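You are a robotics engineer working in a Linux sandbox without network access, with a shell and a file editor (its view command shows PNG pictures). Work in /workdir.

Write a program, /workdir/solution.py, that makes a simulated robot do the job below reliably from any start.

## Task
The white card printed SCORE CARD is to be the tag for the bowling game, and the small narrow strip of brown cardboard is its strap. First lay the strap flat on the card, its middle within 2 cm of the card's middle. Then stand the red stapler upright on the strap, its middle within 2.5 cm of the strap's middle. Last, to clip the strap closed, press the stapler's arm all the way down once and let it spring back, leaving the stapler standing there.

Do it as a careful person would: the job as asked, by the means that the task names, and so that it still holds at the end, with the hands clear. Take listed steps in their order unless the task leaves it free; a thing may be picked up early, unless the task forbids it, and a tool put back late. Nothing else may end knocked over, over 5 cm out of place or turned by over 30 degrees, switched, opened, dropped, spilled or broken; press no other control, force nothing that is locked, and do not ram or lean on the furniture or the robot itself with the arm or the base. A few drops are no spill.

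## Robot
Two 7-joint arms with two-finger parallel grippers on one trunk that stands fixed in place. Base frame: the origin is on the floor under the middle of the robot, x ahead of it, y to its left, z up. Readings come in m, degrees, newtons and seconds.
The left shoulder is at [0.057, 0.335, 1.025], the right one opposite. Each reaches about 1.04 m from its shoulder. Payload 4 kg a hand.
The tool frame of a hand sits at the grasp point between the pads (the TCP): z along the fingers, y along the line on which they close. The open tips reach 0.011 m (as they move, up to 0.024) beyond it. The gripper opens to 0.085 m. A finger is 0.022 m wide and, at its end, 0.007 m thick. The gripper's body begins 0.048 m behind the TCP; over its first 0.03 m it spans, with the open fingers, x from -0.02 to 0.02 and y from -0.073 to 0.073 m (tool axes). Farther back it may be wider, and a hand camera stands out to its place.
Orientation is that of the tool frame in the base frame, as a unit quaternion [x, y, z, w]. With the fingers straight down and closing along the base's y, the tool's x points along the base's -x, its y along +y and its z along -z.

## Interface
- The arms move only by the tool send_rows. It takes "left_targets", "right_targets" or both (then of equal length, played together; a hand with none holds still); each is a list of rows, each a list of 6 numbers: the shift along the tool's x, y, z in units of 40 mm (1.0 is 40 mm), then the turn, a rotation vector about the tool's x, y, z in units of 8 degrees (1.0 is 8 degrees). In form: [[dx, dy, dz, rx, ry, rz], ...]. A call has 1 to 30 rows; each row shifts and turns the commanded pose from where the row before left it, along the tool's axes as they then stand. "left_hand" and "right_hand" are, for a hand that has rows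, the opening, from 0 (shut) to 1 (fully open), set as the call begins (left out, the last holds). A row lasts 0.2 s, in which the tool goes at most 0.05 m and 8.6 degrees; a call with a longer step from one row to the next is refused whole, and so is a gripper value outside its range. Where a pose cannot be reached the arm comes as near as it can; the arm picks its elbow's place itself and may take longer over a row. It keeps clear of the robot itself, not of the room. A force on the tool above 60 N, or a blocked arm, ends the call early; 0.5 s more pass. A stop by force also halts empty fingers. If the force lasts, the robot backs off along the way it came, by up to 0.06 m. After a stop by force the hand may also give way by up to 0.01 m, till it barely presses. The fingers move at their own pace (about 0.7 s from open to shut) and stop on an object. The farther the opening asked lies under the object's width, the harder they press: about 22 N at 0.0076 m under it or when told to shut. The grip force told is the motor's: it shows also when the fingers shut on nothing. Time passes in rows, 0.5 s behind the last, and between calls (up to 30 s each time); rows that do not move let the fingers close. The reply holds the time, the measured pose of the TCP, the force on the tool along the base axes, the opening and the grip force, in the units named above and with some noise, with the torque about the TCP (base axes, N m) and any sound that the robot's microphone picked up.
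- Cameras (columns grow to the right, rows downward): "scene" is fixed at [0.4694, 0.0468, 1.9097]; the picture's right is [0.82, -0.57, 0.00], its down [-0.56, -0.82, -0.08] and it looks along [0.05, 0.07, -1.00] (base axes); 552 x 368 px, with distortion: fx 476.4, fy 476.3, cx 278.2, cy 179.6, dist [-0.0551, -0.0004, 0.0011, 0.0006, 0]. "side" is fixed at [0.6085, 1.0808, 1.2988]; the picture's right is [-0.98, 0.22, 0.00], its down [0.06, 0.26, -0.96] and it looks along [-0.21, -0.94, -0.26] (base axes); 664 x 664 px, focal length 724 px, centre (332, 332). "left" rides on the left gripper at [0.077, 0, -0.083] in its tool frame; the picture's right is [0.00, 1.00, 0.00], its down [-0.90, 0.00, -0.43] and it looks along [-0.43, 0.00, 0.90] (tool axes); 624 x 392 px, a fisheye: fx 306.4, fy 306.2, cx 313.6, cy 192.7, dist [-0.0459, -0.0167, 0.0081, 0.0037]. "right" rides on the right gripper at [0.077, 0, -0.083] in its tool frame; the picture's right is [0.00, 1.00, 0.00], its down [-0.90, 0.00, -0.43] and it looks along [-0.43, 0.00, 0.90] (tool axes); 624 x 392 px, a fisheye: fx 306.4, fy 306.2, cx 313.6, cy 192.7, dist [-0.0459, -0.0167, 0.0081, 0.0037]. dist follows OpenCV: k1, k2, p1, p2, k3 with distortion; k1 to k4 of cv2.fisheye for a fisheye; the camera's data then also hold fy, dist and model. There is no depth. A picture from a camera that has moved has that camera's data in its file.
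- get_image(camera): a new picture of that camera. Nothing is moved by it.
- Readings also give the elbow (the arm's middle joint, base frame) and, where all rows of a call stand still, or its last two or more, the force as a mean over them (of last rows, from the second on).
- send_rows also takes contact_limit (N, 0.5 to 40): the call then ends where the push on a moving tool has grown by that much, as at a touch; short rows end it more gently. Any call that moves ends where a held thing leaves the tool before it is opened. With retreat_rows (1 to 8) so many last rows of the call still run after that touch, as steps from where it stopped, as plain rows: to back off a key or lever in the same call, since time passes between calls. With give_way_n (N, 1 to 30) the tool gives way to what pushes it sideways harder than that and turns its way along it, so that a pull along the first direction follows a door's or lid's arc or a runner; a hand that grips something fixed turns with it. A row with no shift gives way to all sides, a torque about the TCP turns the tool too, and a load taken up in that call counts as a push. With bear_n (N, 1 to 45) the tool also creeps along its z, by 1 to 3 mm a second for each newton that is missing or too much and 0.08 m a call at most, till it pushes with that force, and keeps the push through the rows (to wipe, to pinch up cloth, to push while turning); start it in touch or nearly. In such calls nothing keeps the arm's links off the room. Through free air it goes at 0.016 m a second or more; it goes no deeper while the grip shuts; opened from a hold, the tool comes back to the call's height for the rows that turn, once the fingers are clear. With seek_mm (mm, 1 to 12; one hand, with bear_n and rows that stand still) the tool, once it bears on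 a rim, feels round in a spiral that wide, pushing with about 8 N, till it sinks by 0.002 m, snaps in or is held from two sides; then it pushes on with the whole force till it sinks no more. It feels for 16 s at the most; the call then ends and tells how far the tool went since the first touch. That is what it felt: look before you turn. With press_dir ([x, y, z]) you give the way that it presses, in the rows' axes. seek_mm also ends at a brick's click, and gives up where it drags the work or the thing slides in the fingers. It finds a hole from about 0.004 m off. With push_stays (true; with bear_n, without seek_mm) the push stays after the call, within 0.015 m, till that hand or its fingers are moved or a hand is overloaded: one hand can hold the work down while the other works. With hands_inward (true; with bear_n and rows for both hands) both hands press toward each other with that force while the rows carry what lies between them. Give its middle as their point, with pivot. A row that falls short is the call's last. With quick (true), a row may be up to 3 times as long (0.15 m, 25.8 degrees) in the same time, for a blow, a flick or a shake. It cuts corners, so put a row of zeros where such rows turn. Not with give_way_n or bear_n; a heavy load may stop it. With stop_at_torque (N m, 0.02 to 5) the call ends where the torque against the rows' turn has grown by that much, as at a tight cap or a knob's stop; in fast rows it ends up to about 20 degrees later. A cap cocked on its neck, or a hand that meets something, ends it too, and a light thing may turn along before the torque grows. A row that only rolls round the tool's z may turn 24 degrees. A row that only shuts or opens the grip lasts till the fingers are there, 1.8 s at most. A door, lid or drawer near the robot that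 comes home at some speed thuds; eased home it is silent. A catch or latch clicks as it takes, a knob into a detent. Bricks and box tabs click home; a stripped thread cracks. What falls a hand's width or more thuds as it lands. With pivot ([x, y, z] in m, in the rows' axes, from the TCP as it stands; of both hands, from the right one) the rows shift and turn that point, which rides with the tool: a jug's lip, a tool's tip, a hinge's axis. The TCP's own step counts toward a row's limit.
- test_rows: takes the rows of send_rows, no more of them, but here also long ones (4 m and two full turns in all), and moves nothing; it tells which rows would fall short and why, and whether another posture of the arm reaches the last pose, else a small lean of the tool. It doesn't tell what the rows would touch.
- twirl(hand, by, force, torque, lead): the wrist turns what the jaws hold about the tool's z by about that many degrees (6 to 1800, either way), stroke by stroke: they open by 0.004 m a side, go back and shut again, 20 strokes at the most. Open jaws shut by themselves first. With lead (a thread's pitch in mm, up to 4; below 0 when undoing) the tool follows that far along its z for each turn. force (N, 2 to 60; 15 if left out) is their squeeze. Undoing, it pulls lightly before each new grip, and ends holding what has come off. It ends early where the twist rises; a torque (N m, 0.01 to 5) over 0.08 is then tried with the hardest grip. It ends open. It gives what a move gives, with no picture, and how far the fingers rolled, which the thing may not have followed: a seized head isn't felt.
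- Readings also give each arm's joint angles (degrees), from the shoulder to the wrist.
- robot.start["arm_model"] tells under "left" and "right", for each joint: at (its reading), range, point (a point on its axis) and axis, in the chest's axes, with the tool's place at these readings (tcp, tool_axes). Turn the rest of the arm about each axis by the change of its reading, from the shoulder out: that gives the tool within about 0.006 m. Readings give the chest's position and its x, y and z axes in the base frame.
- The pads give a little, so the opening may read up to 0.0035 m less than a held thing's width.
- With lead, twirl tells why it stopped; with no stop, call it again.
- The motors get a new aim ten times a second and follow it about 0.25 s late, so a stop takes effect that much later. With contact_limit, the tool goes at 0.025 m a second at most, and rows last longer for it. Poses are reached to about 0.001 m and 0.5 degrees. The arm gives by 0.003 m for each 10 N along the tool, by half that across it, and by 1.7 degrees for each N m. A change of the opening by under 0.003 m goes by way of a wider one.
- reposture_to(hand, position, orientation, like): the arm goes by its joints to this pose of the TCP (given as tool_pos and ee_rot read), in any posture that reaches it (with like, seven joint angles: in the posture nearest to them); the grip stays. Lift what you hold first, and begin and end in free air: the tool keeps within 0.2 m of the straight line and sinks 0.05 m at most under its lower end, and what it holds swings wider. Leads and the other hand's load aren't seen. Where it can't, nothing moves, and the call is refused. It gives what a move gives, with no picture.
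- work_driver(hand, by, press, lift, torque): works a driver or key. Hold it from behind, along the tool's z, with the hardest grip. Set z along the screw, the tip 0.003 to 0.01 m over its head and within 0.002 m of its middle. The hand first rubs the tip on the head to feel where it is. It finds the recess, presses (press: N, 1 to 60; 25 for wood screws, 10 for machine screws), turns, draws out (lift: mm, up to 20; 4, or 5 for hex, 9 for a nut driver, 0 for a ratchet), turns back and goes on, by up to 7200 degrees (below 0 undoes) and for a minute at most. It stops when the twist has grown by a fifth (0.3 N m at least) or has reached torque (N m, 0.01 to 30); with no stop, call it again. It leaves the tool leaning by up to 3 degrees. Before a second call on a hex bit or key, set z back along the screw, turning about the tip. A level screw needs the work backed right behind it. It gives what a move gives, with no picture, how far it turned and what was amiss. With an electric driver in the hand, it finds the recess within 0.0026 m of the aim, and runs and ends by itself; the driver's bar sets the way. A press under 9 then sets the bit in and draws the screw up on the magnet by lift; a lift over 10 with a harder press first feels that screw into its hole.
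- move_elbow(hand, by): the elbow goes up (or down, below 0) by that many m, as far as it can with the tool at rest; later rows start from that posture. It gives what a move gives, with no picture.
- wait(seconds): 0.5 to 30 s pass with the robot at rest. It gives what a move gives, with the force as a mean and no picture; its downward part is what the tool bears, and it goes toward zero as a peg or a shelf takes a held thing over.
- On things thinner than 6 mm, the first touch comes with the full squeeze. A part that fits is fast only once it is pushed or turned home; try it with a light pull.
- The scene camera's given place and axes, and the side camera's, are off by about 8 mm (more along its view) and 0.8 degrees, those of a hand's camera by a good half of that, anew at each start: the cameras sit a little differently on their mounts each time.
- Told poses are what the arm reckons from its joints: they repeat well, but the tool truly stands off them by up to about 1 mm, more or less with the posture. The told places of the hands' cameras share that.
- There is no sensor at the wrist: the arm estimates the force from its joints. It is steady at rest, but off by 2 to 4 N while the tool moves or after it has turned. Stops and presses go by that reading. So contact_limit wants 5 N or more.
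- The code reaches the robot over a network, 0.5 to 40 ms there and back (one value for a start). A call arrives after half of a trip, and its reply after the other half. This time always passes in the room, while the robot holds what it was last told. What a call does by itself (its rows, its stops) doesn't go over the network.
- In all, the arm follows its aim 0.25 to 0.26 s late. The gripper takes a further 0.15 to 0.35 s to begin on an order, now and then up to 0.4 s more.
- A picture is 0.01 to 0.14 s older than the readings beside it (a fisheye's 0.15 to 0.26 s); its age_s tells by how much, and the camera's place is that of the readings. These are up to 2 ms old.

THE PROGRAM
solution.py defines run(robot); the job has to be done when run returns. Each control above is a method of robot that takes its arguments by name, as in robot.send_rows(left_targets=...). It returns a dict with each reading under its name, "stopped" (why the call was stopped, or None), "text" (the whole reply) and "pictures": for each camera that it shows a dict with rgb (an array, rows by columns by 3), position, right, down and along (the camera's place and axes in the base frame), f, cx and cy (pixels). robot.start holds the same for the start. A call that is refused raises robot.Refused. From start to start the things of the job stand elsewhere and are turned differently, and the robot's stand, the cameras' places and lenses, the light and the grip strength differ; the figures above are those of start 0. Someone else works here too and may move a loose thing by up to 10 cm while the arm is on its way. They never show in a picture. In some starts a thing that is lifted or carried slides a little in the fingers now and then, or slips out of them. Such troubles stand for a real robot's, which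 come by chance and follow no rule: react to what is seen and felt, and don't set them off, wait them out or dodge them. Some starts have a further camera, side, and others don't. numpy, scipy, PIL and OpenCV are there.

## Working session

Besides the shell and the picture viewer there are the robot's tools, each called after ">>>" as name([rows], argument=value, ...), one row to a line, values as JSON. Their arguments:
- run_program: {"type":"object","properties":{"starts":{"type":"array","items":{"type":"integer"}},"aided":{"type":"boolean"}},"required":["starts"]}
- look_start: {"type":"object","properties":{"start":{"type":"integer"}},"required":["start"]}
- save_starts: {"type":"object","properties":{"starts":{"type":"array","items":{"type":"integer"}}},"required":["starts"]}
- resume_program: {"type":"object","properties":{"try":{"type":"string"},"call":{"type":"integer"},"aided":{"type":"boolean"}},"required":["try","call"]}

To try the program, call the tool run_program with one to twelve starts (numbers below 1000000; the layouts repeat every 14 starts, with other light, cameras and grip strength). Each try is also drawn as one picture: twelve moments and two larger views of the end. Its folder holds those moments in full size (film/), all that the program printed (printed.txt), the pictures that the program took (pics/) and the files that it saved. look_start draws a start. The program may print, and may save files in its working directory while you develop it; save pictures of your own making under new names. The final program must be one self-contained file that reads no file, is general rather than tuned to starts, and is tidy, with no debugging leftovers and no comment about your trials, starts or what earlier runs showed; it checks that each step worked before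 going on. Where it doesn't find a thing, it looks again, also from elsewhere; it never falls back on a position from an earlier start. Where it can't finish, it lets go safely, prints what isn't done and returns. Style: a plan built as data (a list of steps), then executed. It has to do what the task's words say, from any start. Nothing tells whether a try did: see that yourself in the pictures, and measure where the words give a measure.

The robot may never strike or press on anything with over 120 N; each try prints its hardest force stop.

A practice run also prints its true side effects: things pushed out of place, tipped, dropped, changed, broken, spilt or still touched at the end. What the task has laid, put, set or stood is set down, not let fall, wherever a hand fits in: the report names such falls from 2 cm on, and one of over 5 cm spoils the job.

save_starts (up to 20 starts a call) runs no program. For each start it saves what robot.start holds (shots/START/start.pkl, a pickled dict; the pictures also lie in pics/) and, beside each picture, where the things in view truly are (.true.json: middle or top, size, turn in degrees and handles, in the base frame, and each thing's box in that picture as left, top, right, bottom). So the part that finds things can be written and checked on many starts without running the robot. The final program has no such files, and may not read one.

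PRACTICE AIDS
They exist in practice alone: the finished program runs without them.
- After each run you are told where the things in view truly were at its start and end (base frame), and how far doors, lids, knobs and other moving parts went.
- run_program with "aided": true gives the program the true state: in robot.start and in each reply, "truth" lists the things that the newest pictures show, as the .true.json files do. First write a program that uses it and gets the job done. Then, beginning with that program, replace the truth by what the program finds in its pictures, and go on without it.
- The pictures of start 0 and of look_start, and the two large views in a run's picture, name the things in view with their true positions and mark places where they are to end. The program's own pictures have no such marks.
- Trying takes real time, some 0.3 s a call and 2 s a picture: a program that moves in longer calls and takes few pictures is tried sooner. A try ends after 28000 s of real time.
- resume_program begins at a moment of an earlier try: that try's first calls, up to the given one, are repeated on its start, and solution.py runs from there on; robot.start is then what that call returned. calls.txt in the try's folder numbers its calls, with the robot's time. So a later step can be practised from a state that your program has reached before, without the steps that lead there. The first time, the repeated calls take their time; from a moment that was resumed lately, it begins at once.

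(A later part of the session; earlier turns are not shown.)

View /workdir/pics/m0.png

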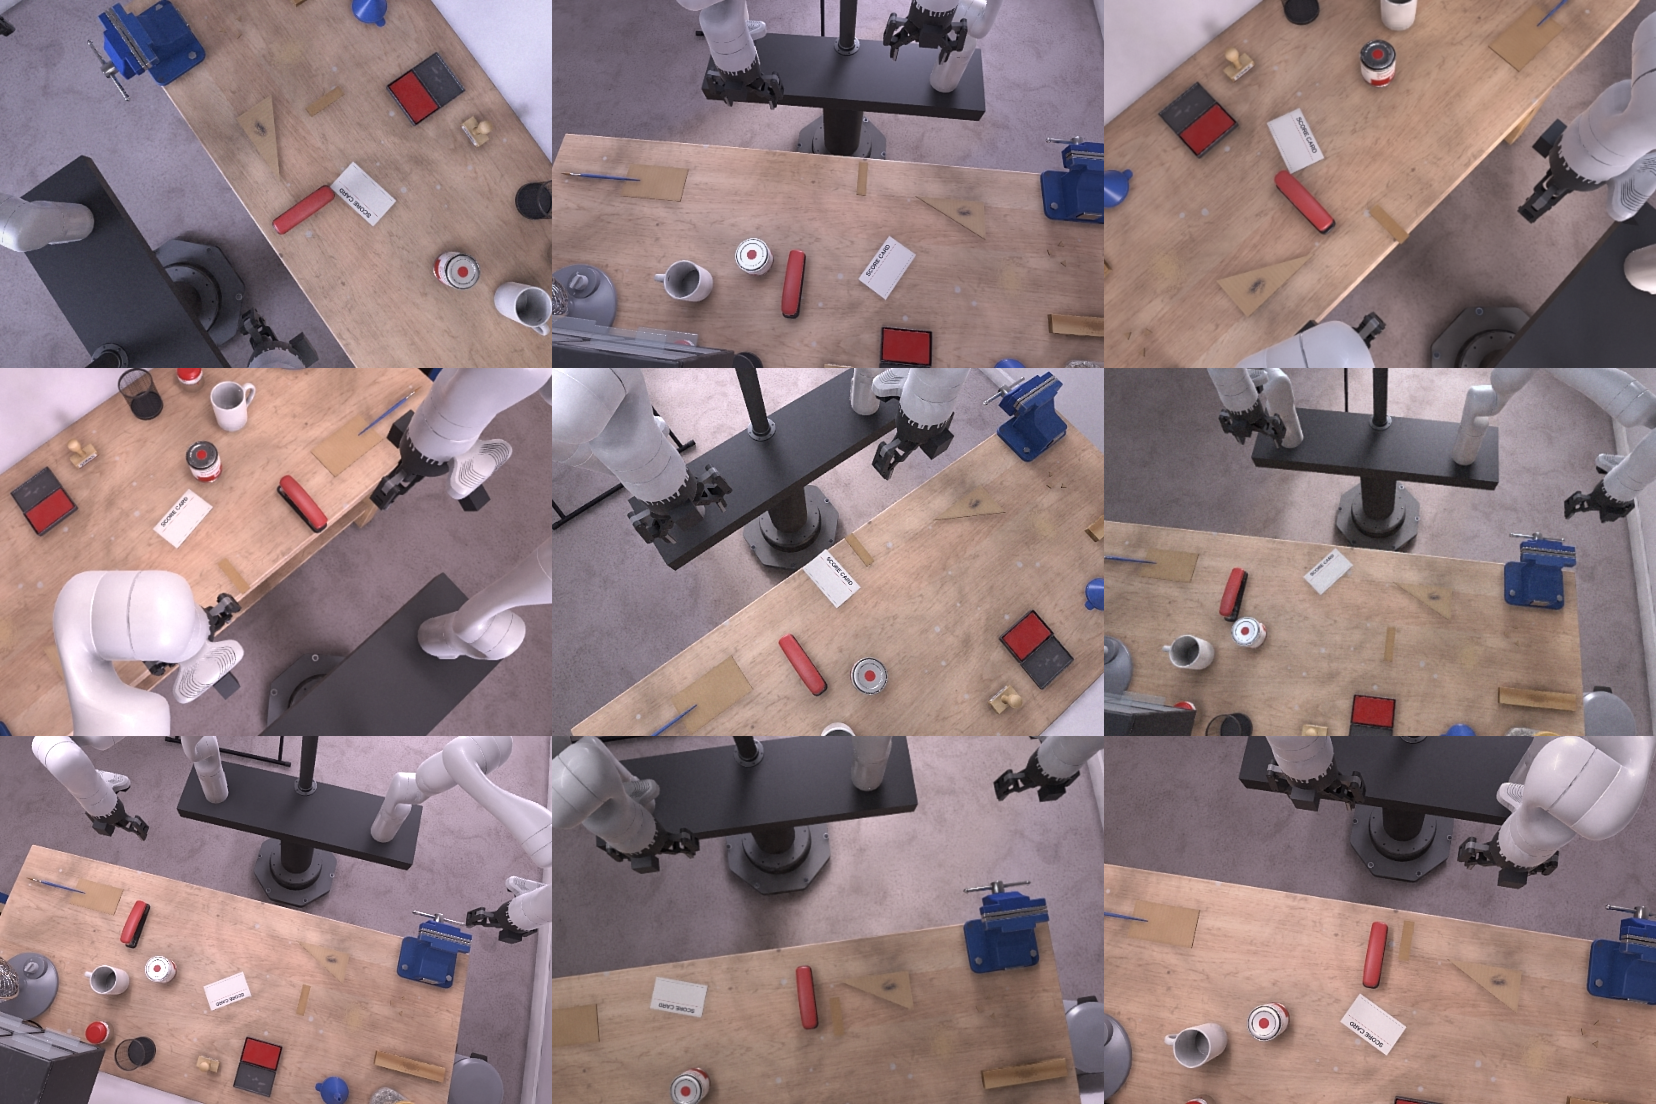

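View /workdir/pics/m1.png

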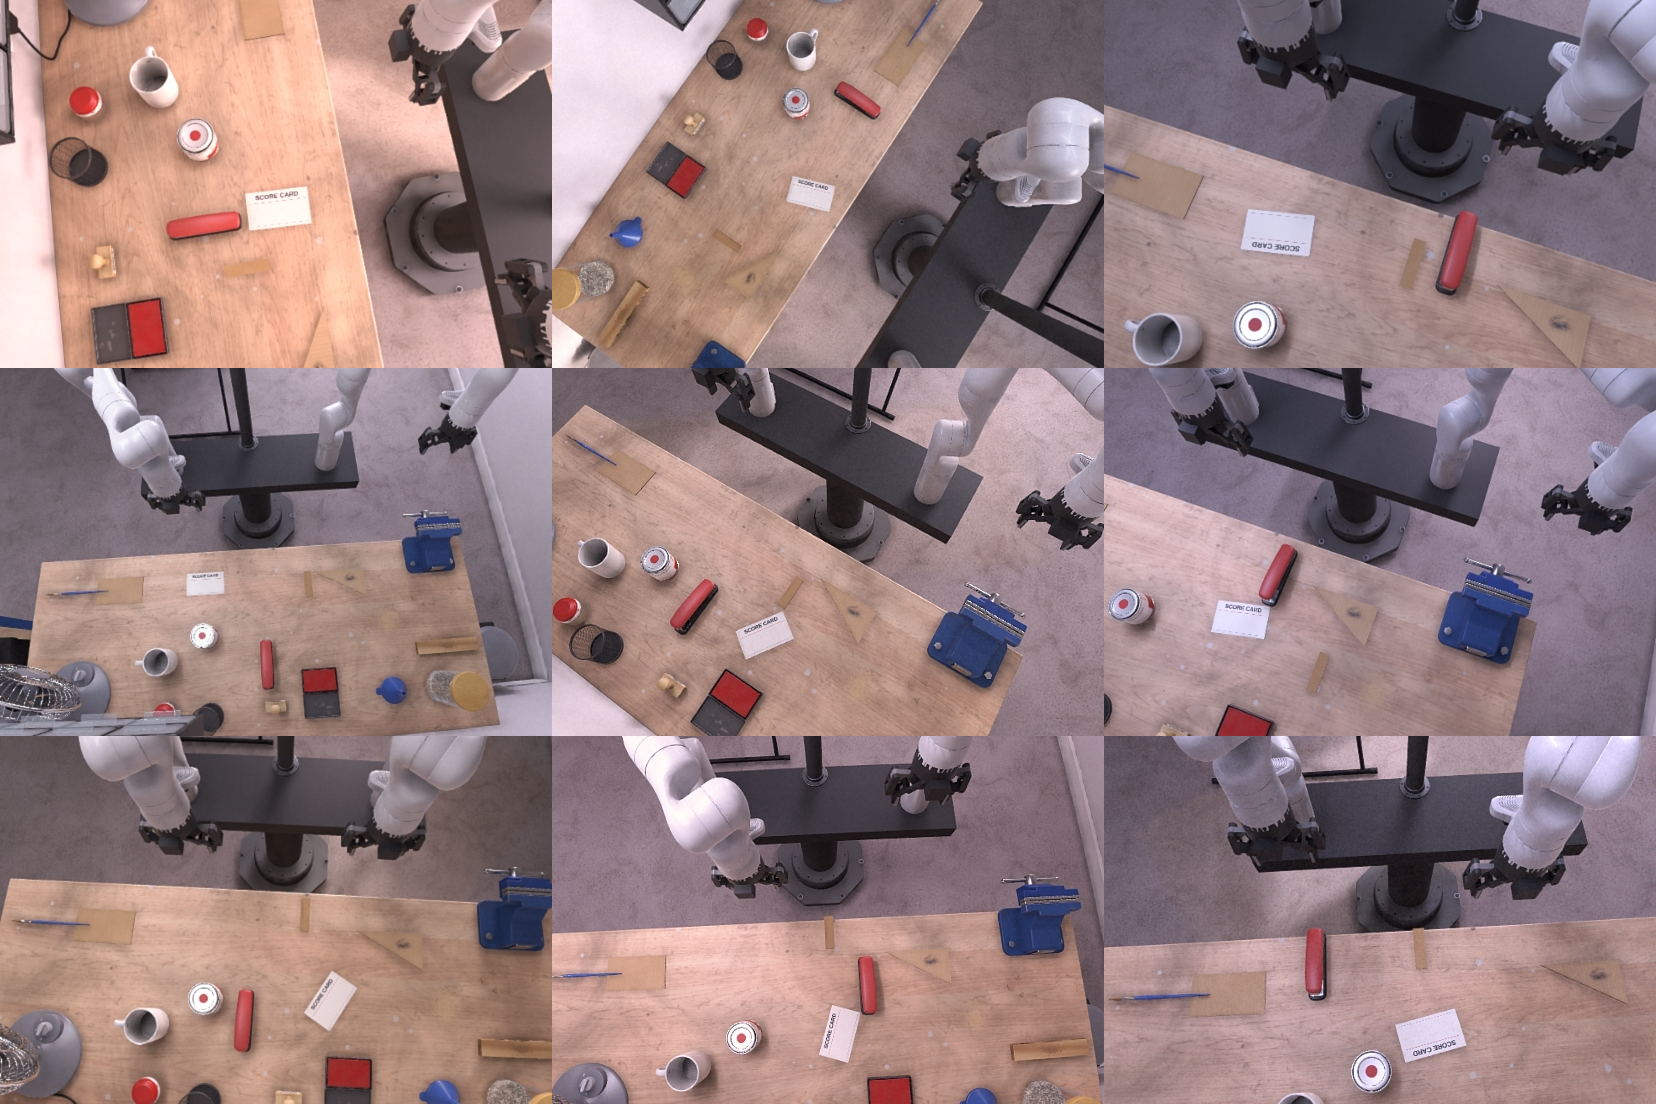

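```bash
cd /workdir; python3 -c "
import pickle,cv2,numpy as np,json
for s in range(20):
    d=pickle.load(open(f'shots/{s}/start.pkl','rb'))
    print(s,d['left_ee_rot'],d['left_joint angles'],d['right_ee_rot'],d['right_joint angles'])
ims=[]
for s in range(20):
    im=cv2.imread(f'shots/{s}/pics/000_side.png')
    t=[t for t in json.load(open(f'shots/{s}/pics/000_side.true.json'))['things'] if t['name']=='stapler']
    if not t: continue
    b=t[0]['box'];cx=(b[0]+b[2])/2;cy=(b[1]+b[3])/2
    ims.append(cv2.resize(cv2.getRectSubPix(im,(130,90),(cx,cy)),None,fx=3,fy=3,interpolation=cv2.INTER_CUBIC))
ims=ims[:16]
cv2.imwrite('pics/m2.png',np.vstack([np.hstack(ims[4*i:4*i+4]) for i in range(len(ims)//4)]))
"
```

```text
0 [0.0, 1.0, 0.001, 0.0] [-32.9, 5.4, 19.3, 74.2, -1.7, 100.7, -128.2] [0.003, 1.0, -0.001, -0.001] [35.9, 9.6, -1.0, 68.7, 0.2, 101.8, 142.9]
1 [0.0, 1.0, -0.001, 0.0] [29.3, 2.1, -1.6, 80.2, 0.0, 97.6, 149.0] [0.001, 1.0, -0.001, 0.0] [-11.2, 16.7, -46.6, 82.9, 12.1, 85.6, 144.9]
2 [0.0, 1.0, 0.0, 0.0] [-18.9, 7.3, -39.8, 86.5, 4.7, 88.0, 159.2] [0.0, 1.0, 0.0, 0.0] [30.9, 6.0, -3.8, 77.0, 0.4, 97.0, 145.3]
3 [0.0, 1.0, 0.0, 0.0] [41.2, 12.5, 1.9, 72.2, -0.4, 95.3, 140.6] [-0.001, 1.0, 0.0, 0.001] [106.0, -25.2, 60.9, 79.9, 23.6, 111.2, 141.5]
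4 [0.0, 1.0, -0.001, 0.0] [31.2, 25.5, -6.4, 48.2, 2.9, 106.4, 143.8] [-0.001, 1.0, -0.002, 0.002] [103.2, -21.5, 64.2, 81.7, 20.6, 107.0, 145.7]
5 [0.0, 1.0, 0.0, 0.0] [-10.9, 23.9, 34.5, 70.0, -13.3, 89.9, -137.0] [0.002, 1.0, 0.0, -0.001] [-42.0, 9.8, -66.7, 80.0, 8.9, 96.1, 156.4]
6 [0.0, 1.0, 0.0, 0.0] [-10.9, 23.9, 34.2, 65.9, -13.2, 93.8, -138.1] [0.0, 1.0, 0.0, 0.001] [42.7, 20.6, 75.6, 79.0, -20.0, 95.3, -149.9]
7 [0.0, 1.0, 0.0, -0.001] [-55.1, 5.1, -10.1, 86.8, 1.0, 88.2, -135.0] [0.0, 1.0, 0.0, 0.0] [33.0, 6.8, -2.2, 75.0, 0.2, 98.2, 144.9]
8 [0.0, 1.0, 0.0, -0.001] [-5.7, 12.1, -34.3, 78.8, 6.7, 91.3, 152.1] [0.0, 1.0, 0.0, 0.0] [34.6, 7.6, -1.2, 75.9, 0.1, 96.5, 144.3]
9 [-0.001, 1.0, -0.001, 0.0] [29.1, 4.9, -4.3, 74.2, 0.3, 100.8, 146.6] [0.0, 1.0, 0.0, 0.0] [-45.2, 10.9, -70.7, 87.6, 10.4, 88.7, 154.7]
10 [-0.001, 1.0, 0.0, 0.0] [-31.5, 4.5, 9.1, 85.6, -0.7, 89.9, -139.6] [-0.001, 1.0, 0.001, 0.0] [30.1, 1.1, 0.8, 76.0, -0.1, 102.9, 150.7]
11 [0.0, 1.0, -0.001, 0.001] [-18.7, 18.8, -59.0, 78.8, 16.1, 91.1, 141.5] [0.001, 1.0, 0.0, 0.0] [-1.7, 14.3, -33.8, 76.3, 7.9, 91.7, 149.0]
12 [0.001, 1.0, 0.0, 0.0] [-25.6, 4.7, 22.9, 79.6, -1.9, 96.1, -131.7] [0.001, 1.0, 0.001, -0.001] [-3.7, 15.3, -37.4, 76.7, 9.1, 91.0, 147.3]
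13 [-0.002, 1.0, 0.0, -0.001] [-27.7, 4.8, 25.5, 79.3, -2.0, 96.4, -127.3] [0.001, 1.0, 0.0, -0.001] [33.1, 7.0, -1.9, 72.2, 0.2, 100.9, 145.0]
14 [0.001, 1.0, 0.0, 0.0] [-49.2, 4.7, 0.9, 86.8, -0.1, 88.5, -129.9] [0.0, 1.0, 0.0, 0.0] [36.3, 8.9, -0.8, 78.7, 0.1, 92.4, 143.0]
15 [0.0, 1.0, 0.0, 0.0] [-25.0, 16.6, -61.9, 78.2, 14.6, 93.7, 145.1] [0.0, 1.0, 0.0, 0.0] [-0.4, 14.7, -33.2, 72.7, 8.0, 94.8, 148.7]
16 [0.0, 1.0, -0.002, 0.001] [37.1, -3.7, 10.4, 80.4, 0.6, 103.0, 153.4] [0.001, 1.0, 0.0, 0.0] [4.9, 18.6, -32.3, 77.7, 9.8, 86.5, 143.6]
17 [0.001, 1.0, 0.0, 0.0] [20.9, 21.3, -17.2, 66.2, 6.2, 93.3, 143.4] [0.002, 1.0, 0.0, 0.001] [112.2, -23.1, 73.0, 91.7, 22.2, 94.9, 141.2]
18 [0.0, 1.0, 0.0, 0.0] [26.6, 24.8, -14.4, 54.9, 6.1, 100.9, 141.4] [0.001, 1.0, 0.0, 0.0] [-1.7, 1.0, 10.5, 80.3, -0.2, 98.7, -167.9]
19 [0.0, 1.0, 0.0, 0.0] [-12.0, 23.8, 33.6, 66.0, -12.9, 93.7, -137.6] [0.001, 1.0, 0.0, 0.0] [122.3, -27.5, 71.4, 83.0, 26.9, 104.7, 134.3]
```

View /workdir/pics/m2.png

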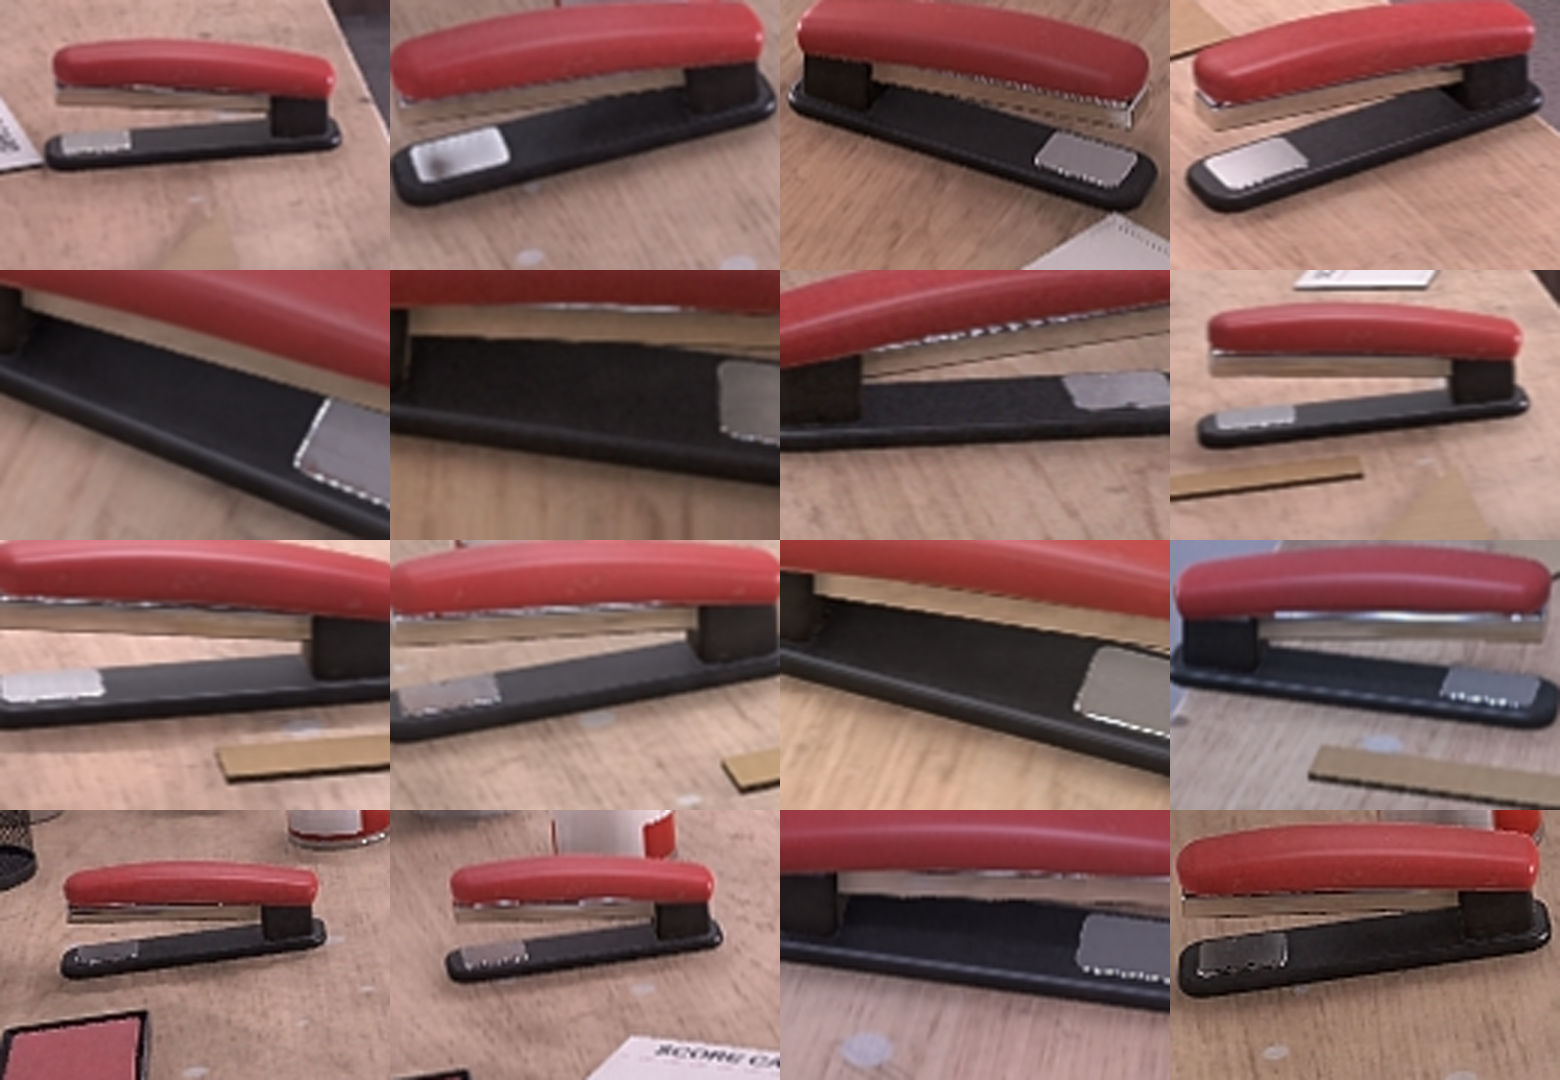

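```bash
mkdir -p /workdir/dev; cd /workdir; cat > dev/base.py <<'E'
import numpy as np, pickle, cv2
from scipy.spatial.transform import Rotation as Rot

def tip_reach(w):
    return 0.011+np.sqrt(0.0575**2-(0.037-(0.0854-w)/2)**2)-0.044

def tool_axes(yaw,lean=0.0):
    return (Rot.from_euler('z',yaw,degrees=True)*Rot.from_euler('y',180-lean,degrees=True)).as_matrix()

def rows_between(p0,R0,p1,R1,step=0.045,turn=8.0):
    rv=Rot.from_matrix(R0.T@R1).as_rotvec()
    n=int(max(1,np.ceil(np.linalg.norm(p1-p0)/step),np.ceil(np.degrees(np.linalg.norm(rv))/turn)))
    out=[]
    for i in range(n):
        R=R0@Rot.from_rotvec(rv*i/n).as_matrix()
        out.append([*map(float,R.T@(p1-p0)/n/0.04),*map(float,np.degrees(rv)/n/8)])
    return out

class D:
    def __init__(s,robot):
        s.r=robot; s.last=robot.start; s.n=0; s.truth={}
        s.note(robot.start)
    def note(s,r):
        tr=r.get('truth') or []
        if isinstance(tr,dict): tr=tr.get('things',[])
        for t in tr: s.truth[t['name']]=t
    def pose(s,h):
        return np.array(s.last[h+'_tool_pos'],float),Rot.from_quat(s.last[h+'_ee_rot']).as_matrix()
    def send(s,h,rows,w=None,**k):
        a={h+'_targets':rows}
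        if w is not None: a[h+'_hand']=min(1,w/0.085)
        r=s.r.send_rows(**a,**k); s.last=r; s.note(r)
        print(r['time_s'],h,len(rows),k,r[h+'_tool_pos'],r[h+'_ee_rot'],'F',r[h+'_wrist_force'],'T',r[h+'_ft_torque'],'w',r[h+'_opening'],r[h+'_grip_force'],r['stopped'],list(r['pictures']),[ (k,v) for k,v in r.items() if k not in s.r.start and k!='truth'])
        return r
    def go(s,h,p,R,w=None,step=0.045,**k):
        rows=rows_between(*s.pose(h),np.array(p,float),R,step)
        for i in range(0,len(rows),30):
            r=s.send(h,rows[i:i+30],w,**k)
            if r['stopped']: break
        print('     err',np.round((s.pose(h)[0]-p)*1000,1),r[h+'_joint angles'])
        return r
    def still(s,h,n,w=None,**k): return s.send(h,[[0]*6]*n,w,**k)
    def pic(s,c,tag):
        r=s.r.get_image(camera=c); s.note(r)
        pickle.dump(r,open(f'{s.n:02d}_{tag}_{c}.pkl','wb')); s.n+=1
        return r['pictures'][c]
E
cat > dev/e1.py <<'E'
def run(robot):
    d=D(robot); print(robot.start['truth'])
    T=d.truth; Z=0.88
    h='left'
    sp=np.array(T['cardboard strip']['centre']); cp=np.array(T['cardboard score card']['centre']); tp=np.array(T['stapler']['centre'])
    R=tool_axes(0)
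    r=d.go(h,[0.55,0.15,1.15],R); print(r['text']); d.pic(h,'high')
    d.go(h,[sp[0],sp[1],1.0],R); d.pic(h,'mid')
    d.go(h,[sp[0],sp[1],Z+0.04],R,w=0.036); d.pic(h,'low')
    d.still(h,3)
    r=d.go(h,[sp[0],sp[1],Z+0.015],R,step=0.0015,contact_limit=6); print(r['text'])
    r=d.still(h,3); print(r['text'])
    for i in range(4):
        d.send(h,[[0,0,-0.0005/0.04,0,0,0]]+[[0]*6]*3)
    d.still(h,1,w=0.0); d.still(h,3); d.pic(h,'grip'); d.pic('side','grip')
    p,_=d.pose(h); zg=p[2]
    d.go(h,p+[0,0,0.04],R,step=0.01); d.pic(h,'lift'); d.pic('side','lift'); print(T['cardboard strip'])
    d.go(h,[cp[0],cp[1],zg+0.02],R,step=0.03); d.pic(h,'over')
    d.go(h,[cp[0],cp[1],zg-0.003],R,step=0.0015,contact_limit=6)
    d.send(h,[[0,0,-0.001/0.04,0,0,0]]+[[0]*6]*3)
    d.still(h,1,w=0.04)
    d.go(h,[cp[0],cp[1],1.0],R); d.still(h,1,w=0.085); d.pic(h,'placed'); print(T['cardboard strip'])
    d.go(h,[tp[0],tp[1],1.03],R); d.pic(h,'stap')
    d.go(h,[tp[0],tp[1],0.98],R,w=0.055); d.pic(h,'stap')
    d.go(h,[tp[0],tp[1],zg+0.002],R,step=0.015)
    d.still(h,3)
    d.still(h,1,w=0.0); d.still(h,3); d.pic(h,'grip'); d.pic('side','grip')
    d.go(h,[tp[0],tp[1],zg+0.02],R,step=0.005);d.still(h,3); d.pic('side','lift'); print(T['stapler'],T['stapler arm'])
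    d.go(h,[cp[0]-0.005,cp[1],zg+0.02],R,step=0.02); d.pic(h,'over')
    d.go(h,[cp[0]-0.005,cp[1],zg],R,step=0.0015,contact_limit=6)
    d.still(h,3)
    d.still(h,1,w=0.055)
    d.go(h,[cp[0]-0.005,cp[1],1.0],R,step=0.02); d.pic(h,'placed'); d.pic('side','placed');print(T['stapler'],T['stapler arm'])
    hp=np.array(T['stapler arm']['handles'][0])
    d.go(h,hp+[0,0,0.024+0.015],R,w=0)
    d.still(h,4)
    d.go(h,hp+[0,0,0.024+0.002],R,step=0.003)
    for i in range(20):
        r=d.send(h,[[0,0,0.002/0.04,0,0,0]]+[[0]*6]*3)
        d.pic('side','press'); print('   ARM',T['stapler arm']['now'],T['stapler'])
        if abs(r[h+'_wrist_force'][2])>42: break
    print(r['text'])
    d.go(h,hp+[0,0,0.06],R,step=0.005)
    d.go(h,hp+[0,0,0.16],R)
E
cat dev/base.py dev/e1.py > solution.py
```

```text
(no output)
```

>>> run_program(starts=[0], aided=true)

```text
start 0: the program ran to its end; ended at 99 s after 97 calls; force stops 0; side effects: stapler is still touched; picture: runs/002_start0/film.png
truly, at the start (base frame, m): cardboard strip middle [0.709, 0.205, 0.882], turned 180.0 degrees; cardboard score card middle [0.658, -0.01, 0.882], turned 102.0 degrees; stapler middle [0.532, 0.036, 0.896], turned 180.0 degrees; stapler arm middle [0.531, 0.036, 0.921], turned to -0.0 degrees (shut 0.0, open 9.0); vice screw bar middle [0.36, 0.52, 0.926], turned to -0.0 degrees (shut 0.0, open 200.0); vice jaw middle [0.435, 0.52, 0.95], slid to -0.0 (shut 0.0, open 0.08)
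truly, at the end (base frame, m): cardboard strip middle [0.775, 0.15, 0.882], turned 172.0 degrees; cardboard score card middle [0.66, -0.015, 0.881], turned 103.0 degrees; stapler middle [0.593, 0.009, 0.898], turned 178.0 degrees; stapler arm middle [0.591, 0.008, 0.923], turned to -0.0 degrees (shut 0.0, open 9.0); cardboard template middle [0.573, 0.2, 0.882], turned -90.0 degrees; small enamel tin middle [0.72, -0.25, 0.915], turned -90.0 degrees; lid middle [0.72, -0.25, 0.953], turned -90.0 degrees; ink pad middle [0.91, 0.1, 0.888], turned -90.0 degrees; rubber stamp middle [0.94, -0.04, 0.919], turned -90.0 degrees; cardboard snippet middle [0.639, 0.439, 0.882], turned -110.0 degrees; pen pot middle [0.96, -0.24, 0.929], turned -90.0 degrees; mug middle [0.79, -0.4, 0.927], turned -90.0 degrees
truly, parts that move: stapler arm turns from 0 (shut) to 9 (open) degrees: -0 at the start, -0 to 7.3 on the way, -0 at the end; vice screw bar turns from 0 (shut) to 200 (open) degrees: -0 at the start, -0 to -0 on the way, -0 at the end; vice jaw slides from 0 (shut) to 80 (open) mm: -0 at the start, -0 to -0 on the way, -0 at the end; left workbench drawer slides from 0 (shut) to 385 (open) mm: 0 at the start, 0 to 0 on the way, 0 at the end
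 T [0.2, -0.19, 0.11] w 0.036 21.9 None [] [('left_mean force', [-4.12, 4.33, 36.86]), ('right_mean force', [0.8, 0.14, -1.74]), ("left joints allow a turn about the tool's z of", [360.0, 0.0])]
   ARM -0.0 {'name': 'stapler', 'centre': [0.59, 0.01, 0.898], 'size': [0.15, 0.038, 0.032], 'yaw': 178.0, 'tilt': 2, 'foot_top_z': [0.88, 0.917]}
96.4 left 4 {} [0.5935, 0.0101, 0.9114] [0.021, 1.0, 0.001, 0.013] F [-4.5, 4.7, 39.4] T [0.16, -0.22, 0.05] w 0.036 22.0 None [] [('left_mean force', [-4.57, 4.73, 39.51]), ('right_mean force', [0.31, -0.6, -1.35]), ("left joints allow a turn about the tool's z of", [360.0, 0.0])]
   ARM -0.0 {'name': 'stapler', 'centre': [0.59, 0.01, 0.898], 'size': [0.15, 0.038, 0.032], 'yaw': 178.0, 'tilt': 2, 'foot_top_z': [0.88, 0.917]}
time_s: 96.4
left_tool_pos: [0.5935, 0.0101, 0.9114]
left_ee_rot: [0.021, 1.0, 0.001, 0.013]
left_wrist_force: [-4.5, 4.7, 39.4]
left_mean force: [-4.57, 4.73, 39.51]
left_ft_torque: [0.16, -0.22, 0.05]
left_opening: 0.036
left_grip_force: 22.0
left_joint angles: [58.5, 72.2, 96.6, 59.2, -77.7, 103.1, -174.3]
left_elbow: [0.2809, -0.0071, 1.1479]
right_tool_pos: [0.3607, -0.1037, 1.1944]
right_ee_rot: [0.003, 1.0, -0.001, 0.0]
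right_wrist_force: [0.3, -0.6, -1.4]
right_mean force: [0.31, -0.6, -1.35]
right_ft_torque: [0.27, -0.04, 0.12]
right_opening: 0.0852
right_grip_force: 0.0
right_joint angles: [35.8, 9.6, -1.1, 68.7, 0.2, 101.8, 142.9]
right_elbow: [0.1199, -0.2928, 1.44]
left joints allow a turn about the tool's z of: [360.0, 0.0]
chest position: [-0.0009, 0.0, 1.0247]
chest axes: [[1.0, 0.0, 0.0009], [0.0, 1.0, -0.0001], [-0.0009, 0.0001, 1.0]]
97.9 left 20 {} [0.597, 0.0086, 0.9115] [0.017, 1.0, 0.002, 0.003] F [-5.7, 3.6, 14.3] T [-0.2, -0.07, 0.21] w 0.036 21.5 None [] [('left hand out of reach, approached as far as the arm can', 'row 5 (row 5: joint 7 at its end (1 is at the shoulder); short by 0.006 m and 1.0 degrees)'), ("left joints allow a turn about the tool's z of", [350.0, 0.0])]
     err [-33.   -1.4 -88.5] [56.7, 74.9, 102.2, 56.2, -83.5, 107.9, -175.7]
98.6 left 5 {} [0.5973, 0.0086, 0.9116] [0.021, 1.0, 0.003, 0.002] F [-4.6, 3.8, 8.4] T [-0.23, -0.24, 0.01] w 0.036 21.9 None [] [('left hand out of reach, approached as far as the arm can', 'row 1 (row 1: joint 7 at its end (1 is at the shoulder); short by 0.034 m and 1.0 degrees)'), ("left joints allow a turn about the tool's z of", [350.0, 0.0])]
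     err [ -32.7   -1.4 -188.4] [56.4, 75.3, 103.0, 55.8, -84.3, 108.6, -175.5]
```

```bash
cd /workdir; ls runs/002_start0 | head -30; grep -E '^[0-9]|err|^\{|ARM' runs/002_start0/printed.txt | sed -e 's/("left joints allow.*//' -e "s/('right_mean force[^)]*)//" | cut -c1-330 | head -75
```

```text
00_high_left.pkl
01_mid_left.pkl
02_low_left.pkl
03_grip_left.pkl
04_grip_side.pkl
05_lift_left.pkl
06_lift_side.pkl
07_over_left.pkl
08_placed_left.pkl
09_stap_left.pkl
10_stap_left.pkl
11_grip_left.pkl
12_grip_side.pkl
13_lift_side.pkl
14_over_left.pkl
15_placed_left.pkl
16_placed_side.pkl
17_press_side.pkl
18_press_side.pkl
19_press_side.pkl
20_press_side.pkl
21_press_side.pkl
22_press_side.pkl
23_press_side.pkl
24_press_side.pkl
25_press_side.pkl
26_press_side.pkl
27_press_side.pkl
28_press_side.pkl
29_press_side.pkl
4.4 left 12 {} [0.5499, 0.1508, 1.1501] [0.001, 1.0, 0.001, 0.001] F [1.2, 0.5, -0.3] T [-0.02, 0.13, -0.14] w 0.0852 0.1 None [] [
     err [-0.1  0.8  0.1] [46.8, 41.3, 77.4, 47.3, -44.6, 113.7, -175.1]
7.1 left 6 {} [0.7078, 0.2043, 1.0001] [0.001, 1.0, 0.0, -0.001] F [-0.8, 0.7, -0.2] T [-0.17, -0.14, 0.07] w 0.0852 0.1 None [] [
     err [-1.2 -0.7  0.1] [24.1, 66.0, 94.5, 26.1, -82.8, 113.5, -175.5]
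9.2 left 2 {} [0.7099, 0.2042, 0.919] [-0.003, 1.0, -0.002, 0.001] F [-0.4, 0.1, 0.7] T [-0.13, 0.07, -0.03] w 0.0364 0.0 None [] [
     err [ 0.9 -0.8 -1. ] [30.5, 71.8, 93.1, 41.8, -80.1, 105.4, -167.1]
10.4 left 3 {} [0.71, 0.2044, 0.919] [-0.003, 1.0, -0.002, 0.001] F [-0.5, 0.3, 0.6] T [-0.11, -0.04, 0.0] w 0.0364 0.1 None [] [('left_mean force', [-0.47, 0.32, 0.65]), , 
14.3 left 17 {'contact_limit': 6} [0.7087, 0.2047, 0.903] [0.001, 1.0, 0.0, -0.001] F [0.7, 0.4, -0.1] T [0.01, -0.03, 0.07] w 0.0364 0.5 stopped in row 17 (left hand): the force on the tool changed by as much as was asked; the commanded pose now lies on the row's line, as far along as the tool got [] [
     err [-0.3 -0.3  8. ] [31.3, 72.8, 92.3, 43.9, -79.4, 103.9, -165.6]
15.4 left 3 {} [0.7087, 0.2047, 0.903] [0.001, 1.0, 0.0, -0.001] F [0.4, 0.5, -0.9] T [-0.1, -0.06, 0.08] w 0.0364 0.2 None [] [('left_mean force', [0.49, 0.43, -0.69]), , 
16.7 left 4 {} [0.7087, 0.2047, 0.903] [0.001, 1.0, 0.0, -0.001] F [0.4, 0.3, -1.0] T [-0.06, -0.05, 0.09] w 0.0364 0.1 None [] [('left_mean force', [0.36, 0.35, -0.96]), , 
18.0 left 4 {} [0.7082, 0.2039, 0.904] [0.001, 1.0, -0.001, -0.001] F [0.9, 0.4, -0.9] T [-0.16, 0.02, 0.1] w 0.0364 0.1 None [] [('left_mean force', [0.78, 0.37, -0.86]), , 
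19.3 left 4 {} [0.7082, 0.2039, 0.904] [0.001, 1.0, -0.001, -0.001] F [1.0, 0.4, -1.1] T [-0.13, -0.05, 0.09] w 0.0364 0.1 None [] [('left_mean force', [0.96, 0.31, -0.89]), , 
20.6 left 4 {} [0.7082, 0.204, 0.9049] [0.001, 1.0, -0.001, -0.001] F [0.1, -0.4, -0.9] T [0.04, -0.1, 0.02] w 0.0364 0.1 None [] [('left_mean force', [0.33, -0.39, -0.86]), , 
21.9 left 1 {} [0.7082, 0.204, 0.9049] [0.001, 1.0, -0.001, -0.001] F [0.0, -0.5, -0.7] T [0.04, -0.1, 0.0] w 0.0 16.6 None [] [('left_mean force', [0.17, -0.46, -0.76]), , 
23.0 left 3 {} [0.7082, 0.2039, 0.9049] [0.001, 1.0, -0.001, -0.001] F [0.1, -0.5, -0.7] T [0.09, -0.13, 0.01] w 0.0 16.8 None [] [('left_mean force', [0.02, -0.51, -0.68]), , 
24.5 left 5 {} [0.7079, 0.2042, 0.9451] [0.001, 1.0, -0.001, -0.001] F [0.9, -0.2, -1.1] T [0.03, 0.12, -0.11] w 0.0 16.2 None [] [
     err [-0.3  0.3  0.2] [29.1, 69.2, 91.4, 38.2, -77.8, 107.1, -168.8]
{'name': 'cardboard strip', 'centre': [0.775, 0.15, 0.882], 'size': [0.09, 0.024, 0.003], 'yaw': 172.0, 'tilt': 0, 'foot_top_z': [0.88, 0.883]}
25.8 left 8 {} [0.6885, 0.1227, 0.9366] [0.004, 1.0, 0.002, 0.001] F [0.6, 0.9, -0.4] T [-0.16, 0.06, -0.01] w 0.0 16.3 None [] [('left hand out of reach, approached as far as the arm can', 'row 4 (row 4: joint 7 at its end (1 is at the shoulder); short by 0.027 m and 0.0 degrees)'), 
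     err [ 30.5 132.7  11.7] [36.8, 71.5, 96.9, 38.9, -83.0, 108.5, -175.2]
32.4 left 30 {'contact_limit': 6} [0.6739, 0.0816, 0.9243] [0.029, 1.0, 0.007, 0.003] F [-0.6, 0.1, -1.2] T [0.01, -0.1, -0.06] w 0.0 16.8 None [] [
38.9 left 30 {'contact_limit': 6} [0.6553, 0.0405, 0.9113] [0.053, 0.998, 0.012, 0.005] F [1.0, -0.9, 1.1] T [0.22, 0.14, 0.12] w 0.0 16.9 None [] [
43.1 left 30 {'contact_limit': 6} [0.6444, 0.0196, 0.9071] [0.067, 0.998, 0.017, 0.009] F [-0.8, -1.0, 1.1] T [0.07, 0.06, -0.11] w 0.0 16.8 stopped in row 19 (left hand): the force on the tool changed by as much as was asked; the commanded pose now lies on the row's line, as far along as the tool got [] [
     err [-13.6  29.6   5.2] [48.9, 75.6, 101.5, 43.2, -86.1, 107.3, -175.6]
44.4 left 4 {} [0.6446, 0.0201, 0.9072] [0.066, 0.998, 0.018, 0.009] F [-0.8, -0.2, 0.3] T [0.11, -0.08, -0.09] w 0.0 16.2 None [] [('left_mean force', [-0.68, -0.19, 0.26]), , 
45.7 left 1 {} [0.6446, 0.02, 0.9071] [0.066, 0.998, 0.018, 0.009] F [-0.3, 0.0, -0.4] T [0.01, -0.07, -0.07] w 0.04 0.0 None [] [('left_mean force', [-0.56, 0.02, 0.06]), , 
46.4 left 3 {} [0.6446, 0.02, 0.9072] [0.066, 0.998, 0.018, 0.009] F [-0.1, 0.1, -0.4] T [0.04, -0.06, -0.09] w 0.04 0.1 None [] [('left hand out of reach, approached as far as the arm can', 'row 1 (row 1: joint 7 at its end (1 is at the shoulder); short by 0.033 m and 3.0 degrees)'), 
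     err [-13.4  30.  -92.8] [48.9, 75.6, 101.5, 43.3, -86.1, 107.2, -175.6]
47.7 left 1 {} [0.6446, 0.02, 0.9072] [0.066, 0.998, 0.018, 0.009] F [-0.2, 0.1, -0.3] T [0.05, -0.07, -0.1] w 0.0852 0.0 None [] [('left_mean force', [-0.17, 0.12, -0.31]), , 
{'name': 'cardboard strip', 'centre': [0.775, 0.15, 0.882], 'size': [0.09, 0.024, 0.003], 'yaw': 172.0, 'tilt': 0, 'foot_top_z': [0.88, 0.883]}
49.0 left 4 {} [0.5525, 0.0333, 1.0071] [0.013, 1.0, 0.003, 0.003] F [-1.6, -0.5, 0.4] T [0.02, -0.2, -0.01] w 0.0852 0.1 None [] [('left hand out of reach, approached as far as the arm can', 'row 4 (row 4: the arm would meet the other arm; short by 0.031 m and 1.0 degrees)'), 
     err [ 20.5  -2.7 -22.9] [60.1, 65.8, 105.4, 59.9, -74.8, 114.2, -172.0]
50.2 left 1 {} [0.5325, 0.0359, 0.98] [0.001, 1.0, -0.001, 0.0] F [-1.6, -0.3, -0.2] T [0.03, -0.33, -0.03] w 0.0552 0.1 None [] [
     err [ 0.5 -0.1  0. ] [63.7, 69.1, 108.2, 68.6, -75.8, 113.7, -168.7]
51.7 left 5 {} [0.5319, 0.036, 0.9072] [0.002, 1.0, -0.001, -0.001] F [0.7, -0.1, -0.2] T [-0.1, 0.03, 0.11] w 0.0552 0.0 None [] [
     err [-0.1  0.   0.3] [66.5, 70.9, 98.3, 76.4, -73.1, 102.2, -166.7]
52.8 left 3 {} [0.532, 0.0361, 0.9074] [0.002, 1.0, -0.001, 0.0] F [0.5, -0.2, -0.8] T [-0.09, -0.01, 0.09] w 0.0552 0.1 None [] [('left_mean force', [0.53, -0.08, -0.51]), , 
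54.6 left 1 {} [0.5319, 0.0359, 0.9075] [0.002, 1.0, -0.001, 0.0] F [-0.5, -0.3, 1.0] T [-0.08, 0.08, 0.03] w 0.0372 21.4 None [] [('left_mean force', [0.2, -0.05, -0.48]), , 
55.7 left 3 {} [0.5319, 0.0359, 0.9075] [0.002, 1.0, -0.001, -0.001] F [-0.1, 0.6, 0.0] T [-0.08, 0.0, 0.0] w 0.0372 21.9 None [] [('left_mean force', [-0.25, 0.22, 0.27]), , 
57.1 left 4 {} [0.5321, 0.0363, 0.925] [-0.003, 1.0, 0.002, 0.003] F [-1.9, 0.4, -2.2] T [-0.12, -0.3, -0.18] w 0.0372 21.7 None [] [
     err [0.1 0.3 0.1] [66.5, 69.4, 99.0, 75.0, -71.7, 103.1, -168.0]
58.2 left 3 {} [0.5319, 0.0366, 0.9244] [-0.003, 1.0, 0.003, 0.003] F [-1.2, 0.7, -2.4] T [-0.1, -0.23, -0.16] w 0.0372 22.3 None [] [('left_mean force', [-1.38, 0.61, -2.27]), , 
{'name': 'stapler', 'centre': [0.532, 0.036, 0.913], 'size': [0.15, 0.038, 0.032], 'yaw': -180.0, 'tilt': 1, 'foot_top_z': [0.897, 0.93]} {'name': 'stapler arm', 'centre': [0.531, 0.036, 0.938], 'handles': [[0.572, 0.036, 0.953]], 'moves': 'turns', 'axis': [-0.01, 1.0, 0.01], 'pivot': [0.473, 0.036, 0.921], 'now': -0.0, 'shut_op
59.5 left 7 {} [0.5848, 0.0152, 0.9243] [0.002, 1.0, 0.001, 0.0] F [-0.3, 0.0, -2.1] T [-0.08, -0.12, -0.01] w 0.0372 21.1 None [] [('left hand out of reach, approached as far as the arm can', 'row 4 (row 4: joint 7 at its end (1 is at the shoulder); short by 0.017 m and 0.0 degrees)'), 
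     err [-68.2  25.2  -0.6] [57.6, 75.2, 106.0, 59.0, -84.8, 111.1, -175.3]
60.8 left 30 {'contact_limit': 6} [0.5872, 0.0156, 0.9223] [0.005, 1.0, 0.002, 0.0] F [-0.3, -0.5, -1.5] T [0.03, -0.11, -0.02] w 0.0372 21.9 None [] [('left hand out of reach, approached as far as the arm can', 'row 4 (row 4: joint 6, 7 at its end (1 is at the shoulder); short by 0.003 m and 0.0 degrees)'), 
62.7 left 21 {'contact_limit': 6} [0.5912, 0.011, 0.9197] [0.013, 1.0, 0.0, 0.0] F [-0.4, 1.7, -4.4] T [-0.16, 0.09, 0.0] w 0.0372 21.8 None [] [('left hand out of reach, approached as far as the arm can', 'row 7 (row 7: joint 7 at its end (1 is at the shoulder); short by 0.003 m and 1.0 degrees)'), 
     err [-61.8  21.   14.8] [57.1, 74.3, 102.7, 57.3, -83.1, 108.9, -175.3]
63.8 left 3 {} [0.5913, 0.0111, 0.9198] [0.013, 1.0, 0.0, 0.0] F [0.0, 1.5, -4.1] T [-0.14, 0.13, -0.01] w 0.0372 21.3 None [] [('left_mean force', [-0.06, 1.45, -4.3]), , 
65.1 left 1 {} [0.5913, 0.0111, 0.9199] [0.013, 1.0, 0.0, 0.0] F [0.1, 1.2, -1.5] T [-0.16, 0.04, -0.09] w 0.0556 0.1 None [] [('left_mean force', [0.25, 1.47, -2.37]), , 
65.8 left 6 {} [0.5918, 0.0103, 0.9208] [0.014, 1.0, 0.0, 0.001] F [0.1, 0.3, -1.5] T [-0.03, 0.19, -0.02] w 0.0556 0.0 None [] [('left hand out of reach, approached as far as the arm can', 'row 1 (row 1: joint 7 at its end (1 is at the shoulder); short by 0.015 m and 0.0 degrees)'), 
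     err [-61.2  20.3 -79.2] [56.4, 76.6, 108.1, 56.9, -88.2, 112.3, -175.5]
{'name': 'stapler', 'centre': [0.591, 0.011, 0.898], 'size': [0.15, 0.038, 0.032], 'yaw': 179.0, 'tilt': 2, 'foot_top_z': [0.88, 0.917]} {'name': 'stapler arm', 'centre': [0.589, 0.011, 0.923], 'handles': [[0.63, 0.01, 0.94]], 'moves': 'turns', 'axis': [0.02, 1.0, 0.01], 'pivot': [0.532, 0.012, 0.904], 'now': -0.0, 'shut_open': 
67.8 left 2 {} [0.5921, 0.0104, 0.9229] [0.013, 1.0, 0.0, 0.001] F [-0.7, 0.7, -0.9] T [-0.11, -0.07, -0.01] w 0.0352 21.5 None [] [('left hand out of reach, approached as far as the arm can', 'row 1 (row 1: joint 7 at its end (1 is at the shoulder); short by 0.034 m and 1.0 degrees)'), 
     err [-37.9   0.4 -56.1] [56.5, 75.5, 106.3, 56.7, -86.4, 111.3, -175.6]
69.1 left 4 {} [0.5921, 0.0105, 0.9226] [0.013, 1.0, 0.0, 0.001] F [-0.7, 0.2, -0.8] T [0.1, -0.07, -0.01] w 0.0352 22.0 None [] [('left_mean force', [-0.71, 0.48, -0.91]), , 
70.0 left 20 {} [0.5925, 0.0103, 0.924] [0.02, 1.0, 0.003, 0.004] F [0.3, 0.3, -4.0] T [-0.08, 0.07, -0.08] w 0.0352 22.2 None [] [('left hand out of reach, approached as far as the arm can', 'row 2 (row 2: joint 7 at its end (1 is at the shoulder); short by 0.005 m and 1.0 degrees)'), 
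     err [-37.5   0.3 -42. ] [57.0, 74.2, 103.5, 56.6, -83.3, 109.3, -175.0]
71.3 left 4 {} [0.5928, 0.01, 0.9223] [0.021, 1.0, 0.003, 0.003] F [-0.4, -0.1, -3.4] T [0.16, -0.08, 0.05] w 0.0352 21.8 None [] [('left_mean force', [-0.4, -0.12, -3.41]), , 
   ARM -0.0 {'name': 'stapler', 'centre': [0.591, 0.01, 0.899], 'size': [0.15, 0.038, 0.032], 'yaw': 178.0, 'tilt': 2, 'foot_top_z': [0.88, 0.918]}
72.6 left 4 {} [0.593, 0.01, 0.9215] [0.021, 1.0, 0.003, 0.001] F [1.3, 1.9, 0.8] T [-0.02, 0.0, -0.12] w 0.0352 21.3 None [] [('left_mean force', [0.88, 1.37, 0.17]), , 
   ARM -0.0 {'name': 'stapler', 'centre': [0.591, 0.01, 0.898], 'size': [0.15, 0.038, 0.032], 'yaw': 178.0, 'tilt': 2, 'foot_top_z': [0.88, 0.917]}
73.9 left 4 {} [0.5931, 0.0101, 0.921] [0.021, 1.0, 0.003, 0.0] F [2.3, 0.9, 3.3] T [-0.09, 0.31, 0.07] w 0.0352 21.5 None [] [('left_mean force', [2.33, 0.88, 3.23]), , 
   ARM 0.4 {'name': 'stapler', 'centre': [0.591, 0.01, 0.898], 'size': [0.15, 0.038, 0.032], 'yaw': 178.0, 'tilt': 2, 'foot_top_z': [0.88, 0.917]}
75.2 left 4 {} [0.593, 0.0101, 0.9201] [0.02, 1.0, 0.002, 0.0] F [2.6, 0.9, 4.5] T [0.0, 0.28, 0.16] w 0.0352 21.2 None [] [('left_mean force', [2.5, 1.08, 4.54]), , 
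   ARM 1.2 {'name': 'stapler', 'centre': [0.591, 0.01, 0.898], 'size': [0.15, 0.038, 0.032], 'yaw': 178.0, 'tilt': 2, 'foot_top_z': [0.88, 0.917]}
76.5 left 4 {} [0.5932, 0.0099, 0.9188] [0.02, 1.0, 0.003, 0.001] F [4.6, 0.7, 5.2] T [0.02, 0.28, 0.08] w 0.0348 21.7 None [] [('left_mean force', [5.05, 0.63, 5.2]), , 
   ARM 2.1 {'name': 'stapler', 'centre': [0.591, 0.01, 0.898], 'size': [0.15, 0.038, 0.032], 'yaw': 178.0, 'tilt': 2, 'foot_top_z': [0.88, 0.917]}
77.9 left 4 {} [0.5933, 0.0098, 0.9171] [0.02, 1.0, 0.003, 0.001] F [4.6, -0.3, 6.2] T [0.06, 0.25, 0.13] w 0.0348 21.7 None [] [('left_mean force', [4.28, 0.03, 6.22]), , 
   ARM 3.6 {'name': 'stapler', 'centre': [0.591, 0.01, 0.898], 'size': [0.15, 0.038, 0.032], 'yaw': 178.0, 'tilt': 2, 'foot_top_z': [0.88, 0.917]}
79.2 left 4 {} [0.5934, 0.0101, 0.9157] [0.02, 1.0, 0.003, 0.001] F [4.8, 0.1, 6.8] T [-0.04, 0.25, 0.1] w 0.0348 21.9 None [] [('left_mean force', [4.76, -0.07, 6.88]), , 
   ARM 4.6 {'name': 'stapler', 'centre': [0.59, 0.01, 0.898], 'size': [0.15, 0.038, 0.032], 'yaw': 178.0, 'tilt': 2, 'foot_top_z': [0.88, 0.917]}
80.5 left 4 {} [0.5935, 0.0097, 0.914] [0.02, 1.0, 0.004, 0.002] F [4.4, 0.2, 6.9] T [0.05, 0.2, 0.16] w 0.0348 21.5 None [] [('left_mean force', [4.86, 0.33, 7.01]), , 
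   ARM 6.2 {'name': 'stapler', 'centre': [0.59, 0.01, 0.898], 'size': [0.15, 0.038, 0.032], 'yaw': 178.0, 'tilt': 2, 'foot_top_z': [0.88, 0.917]}
```

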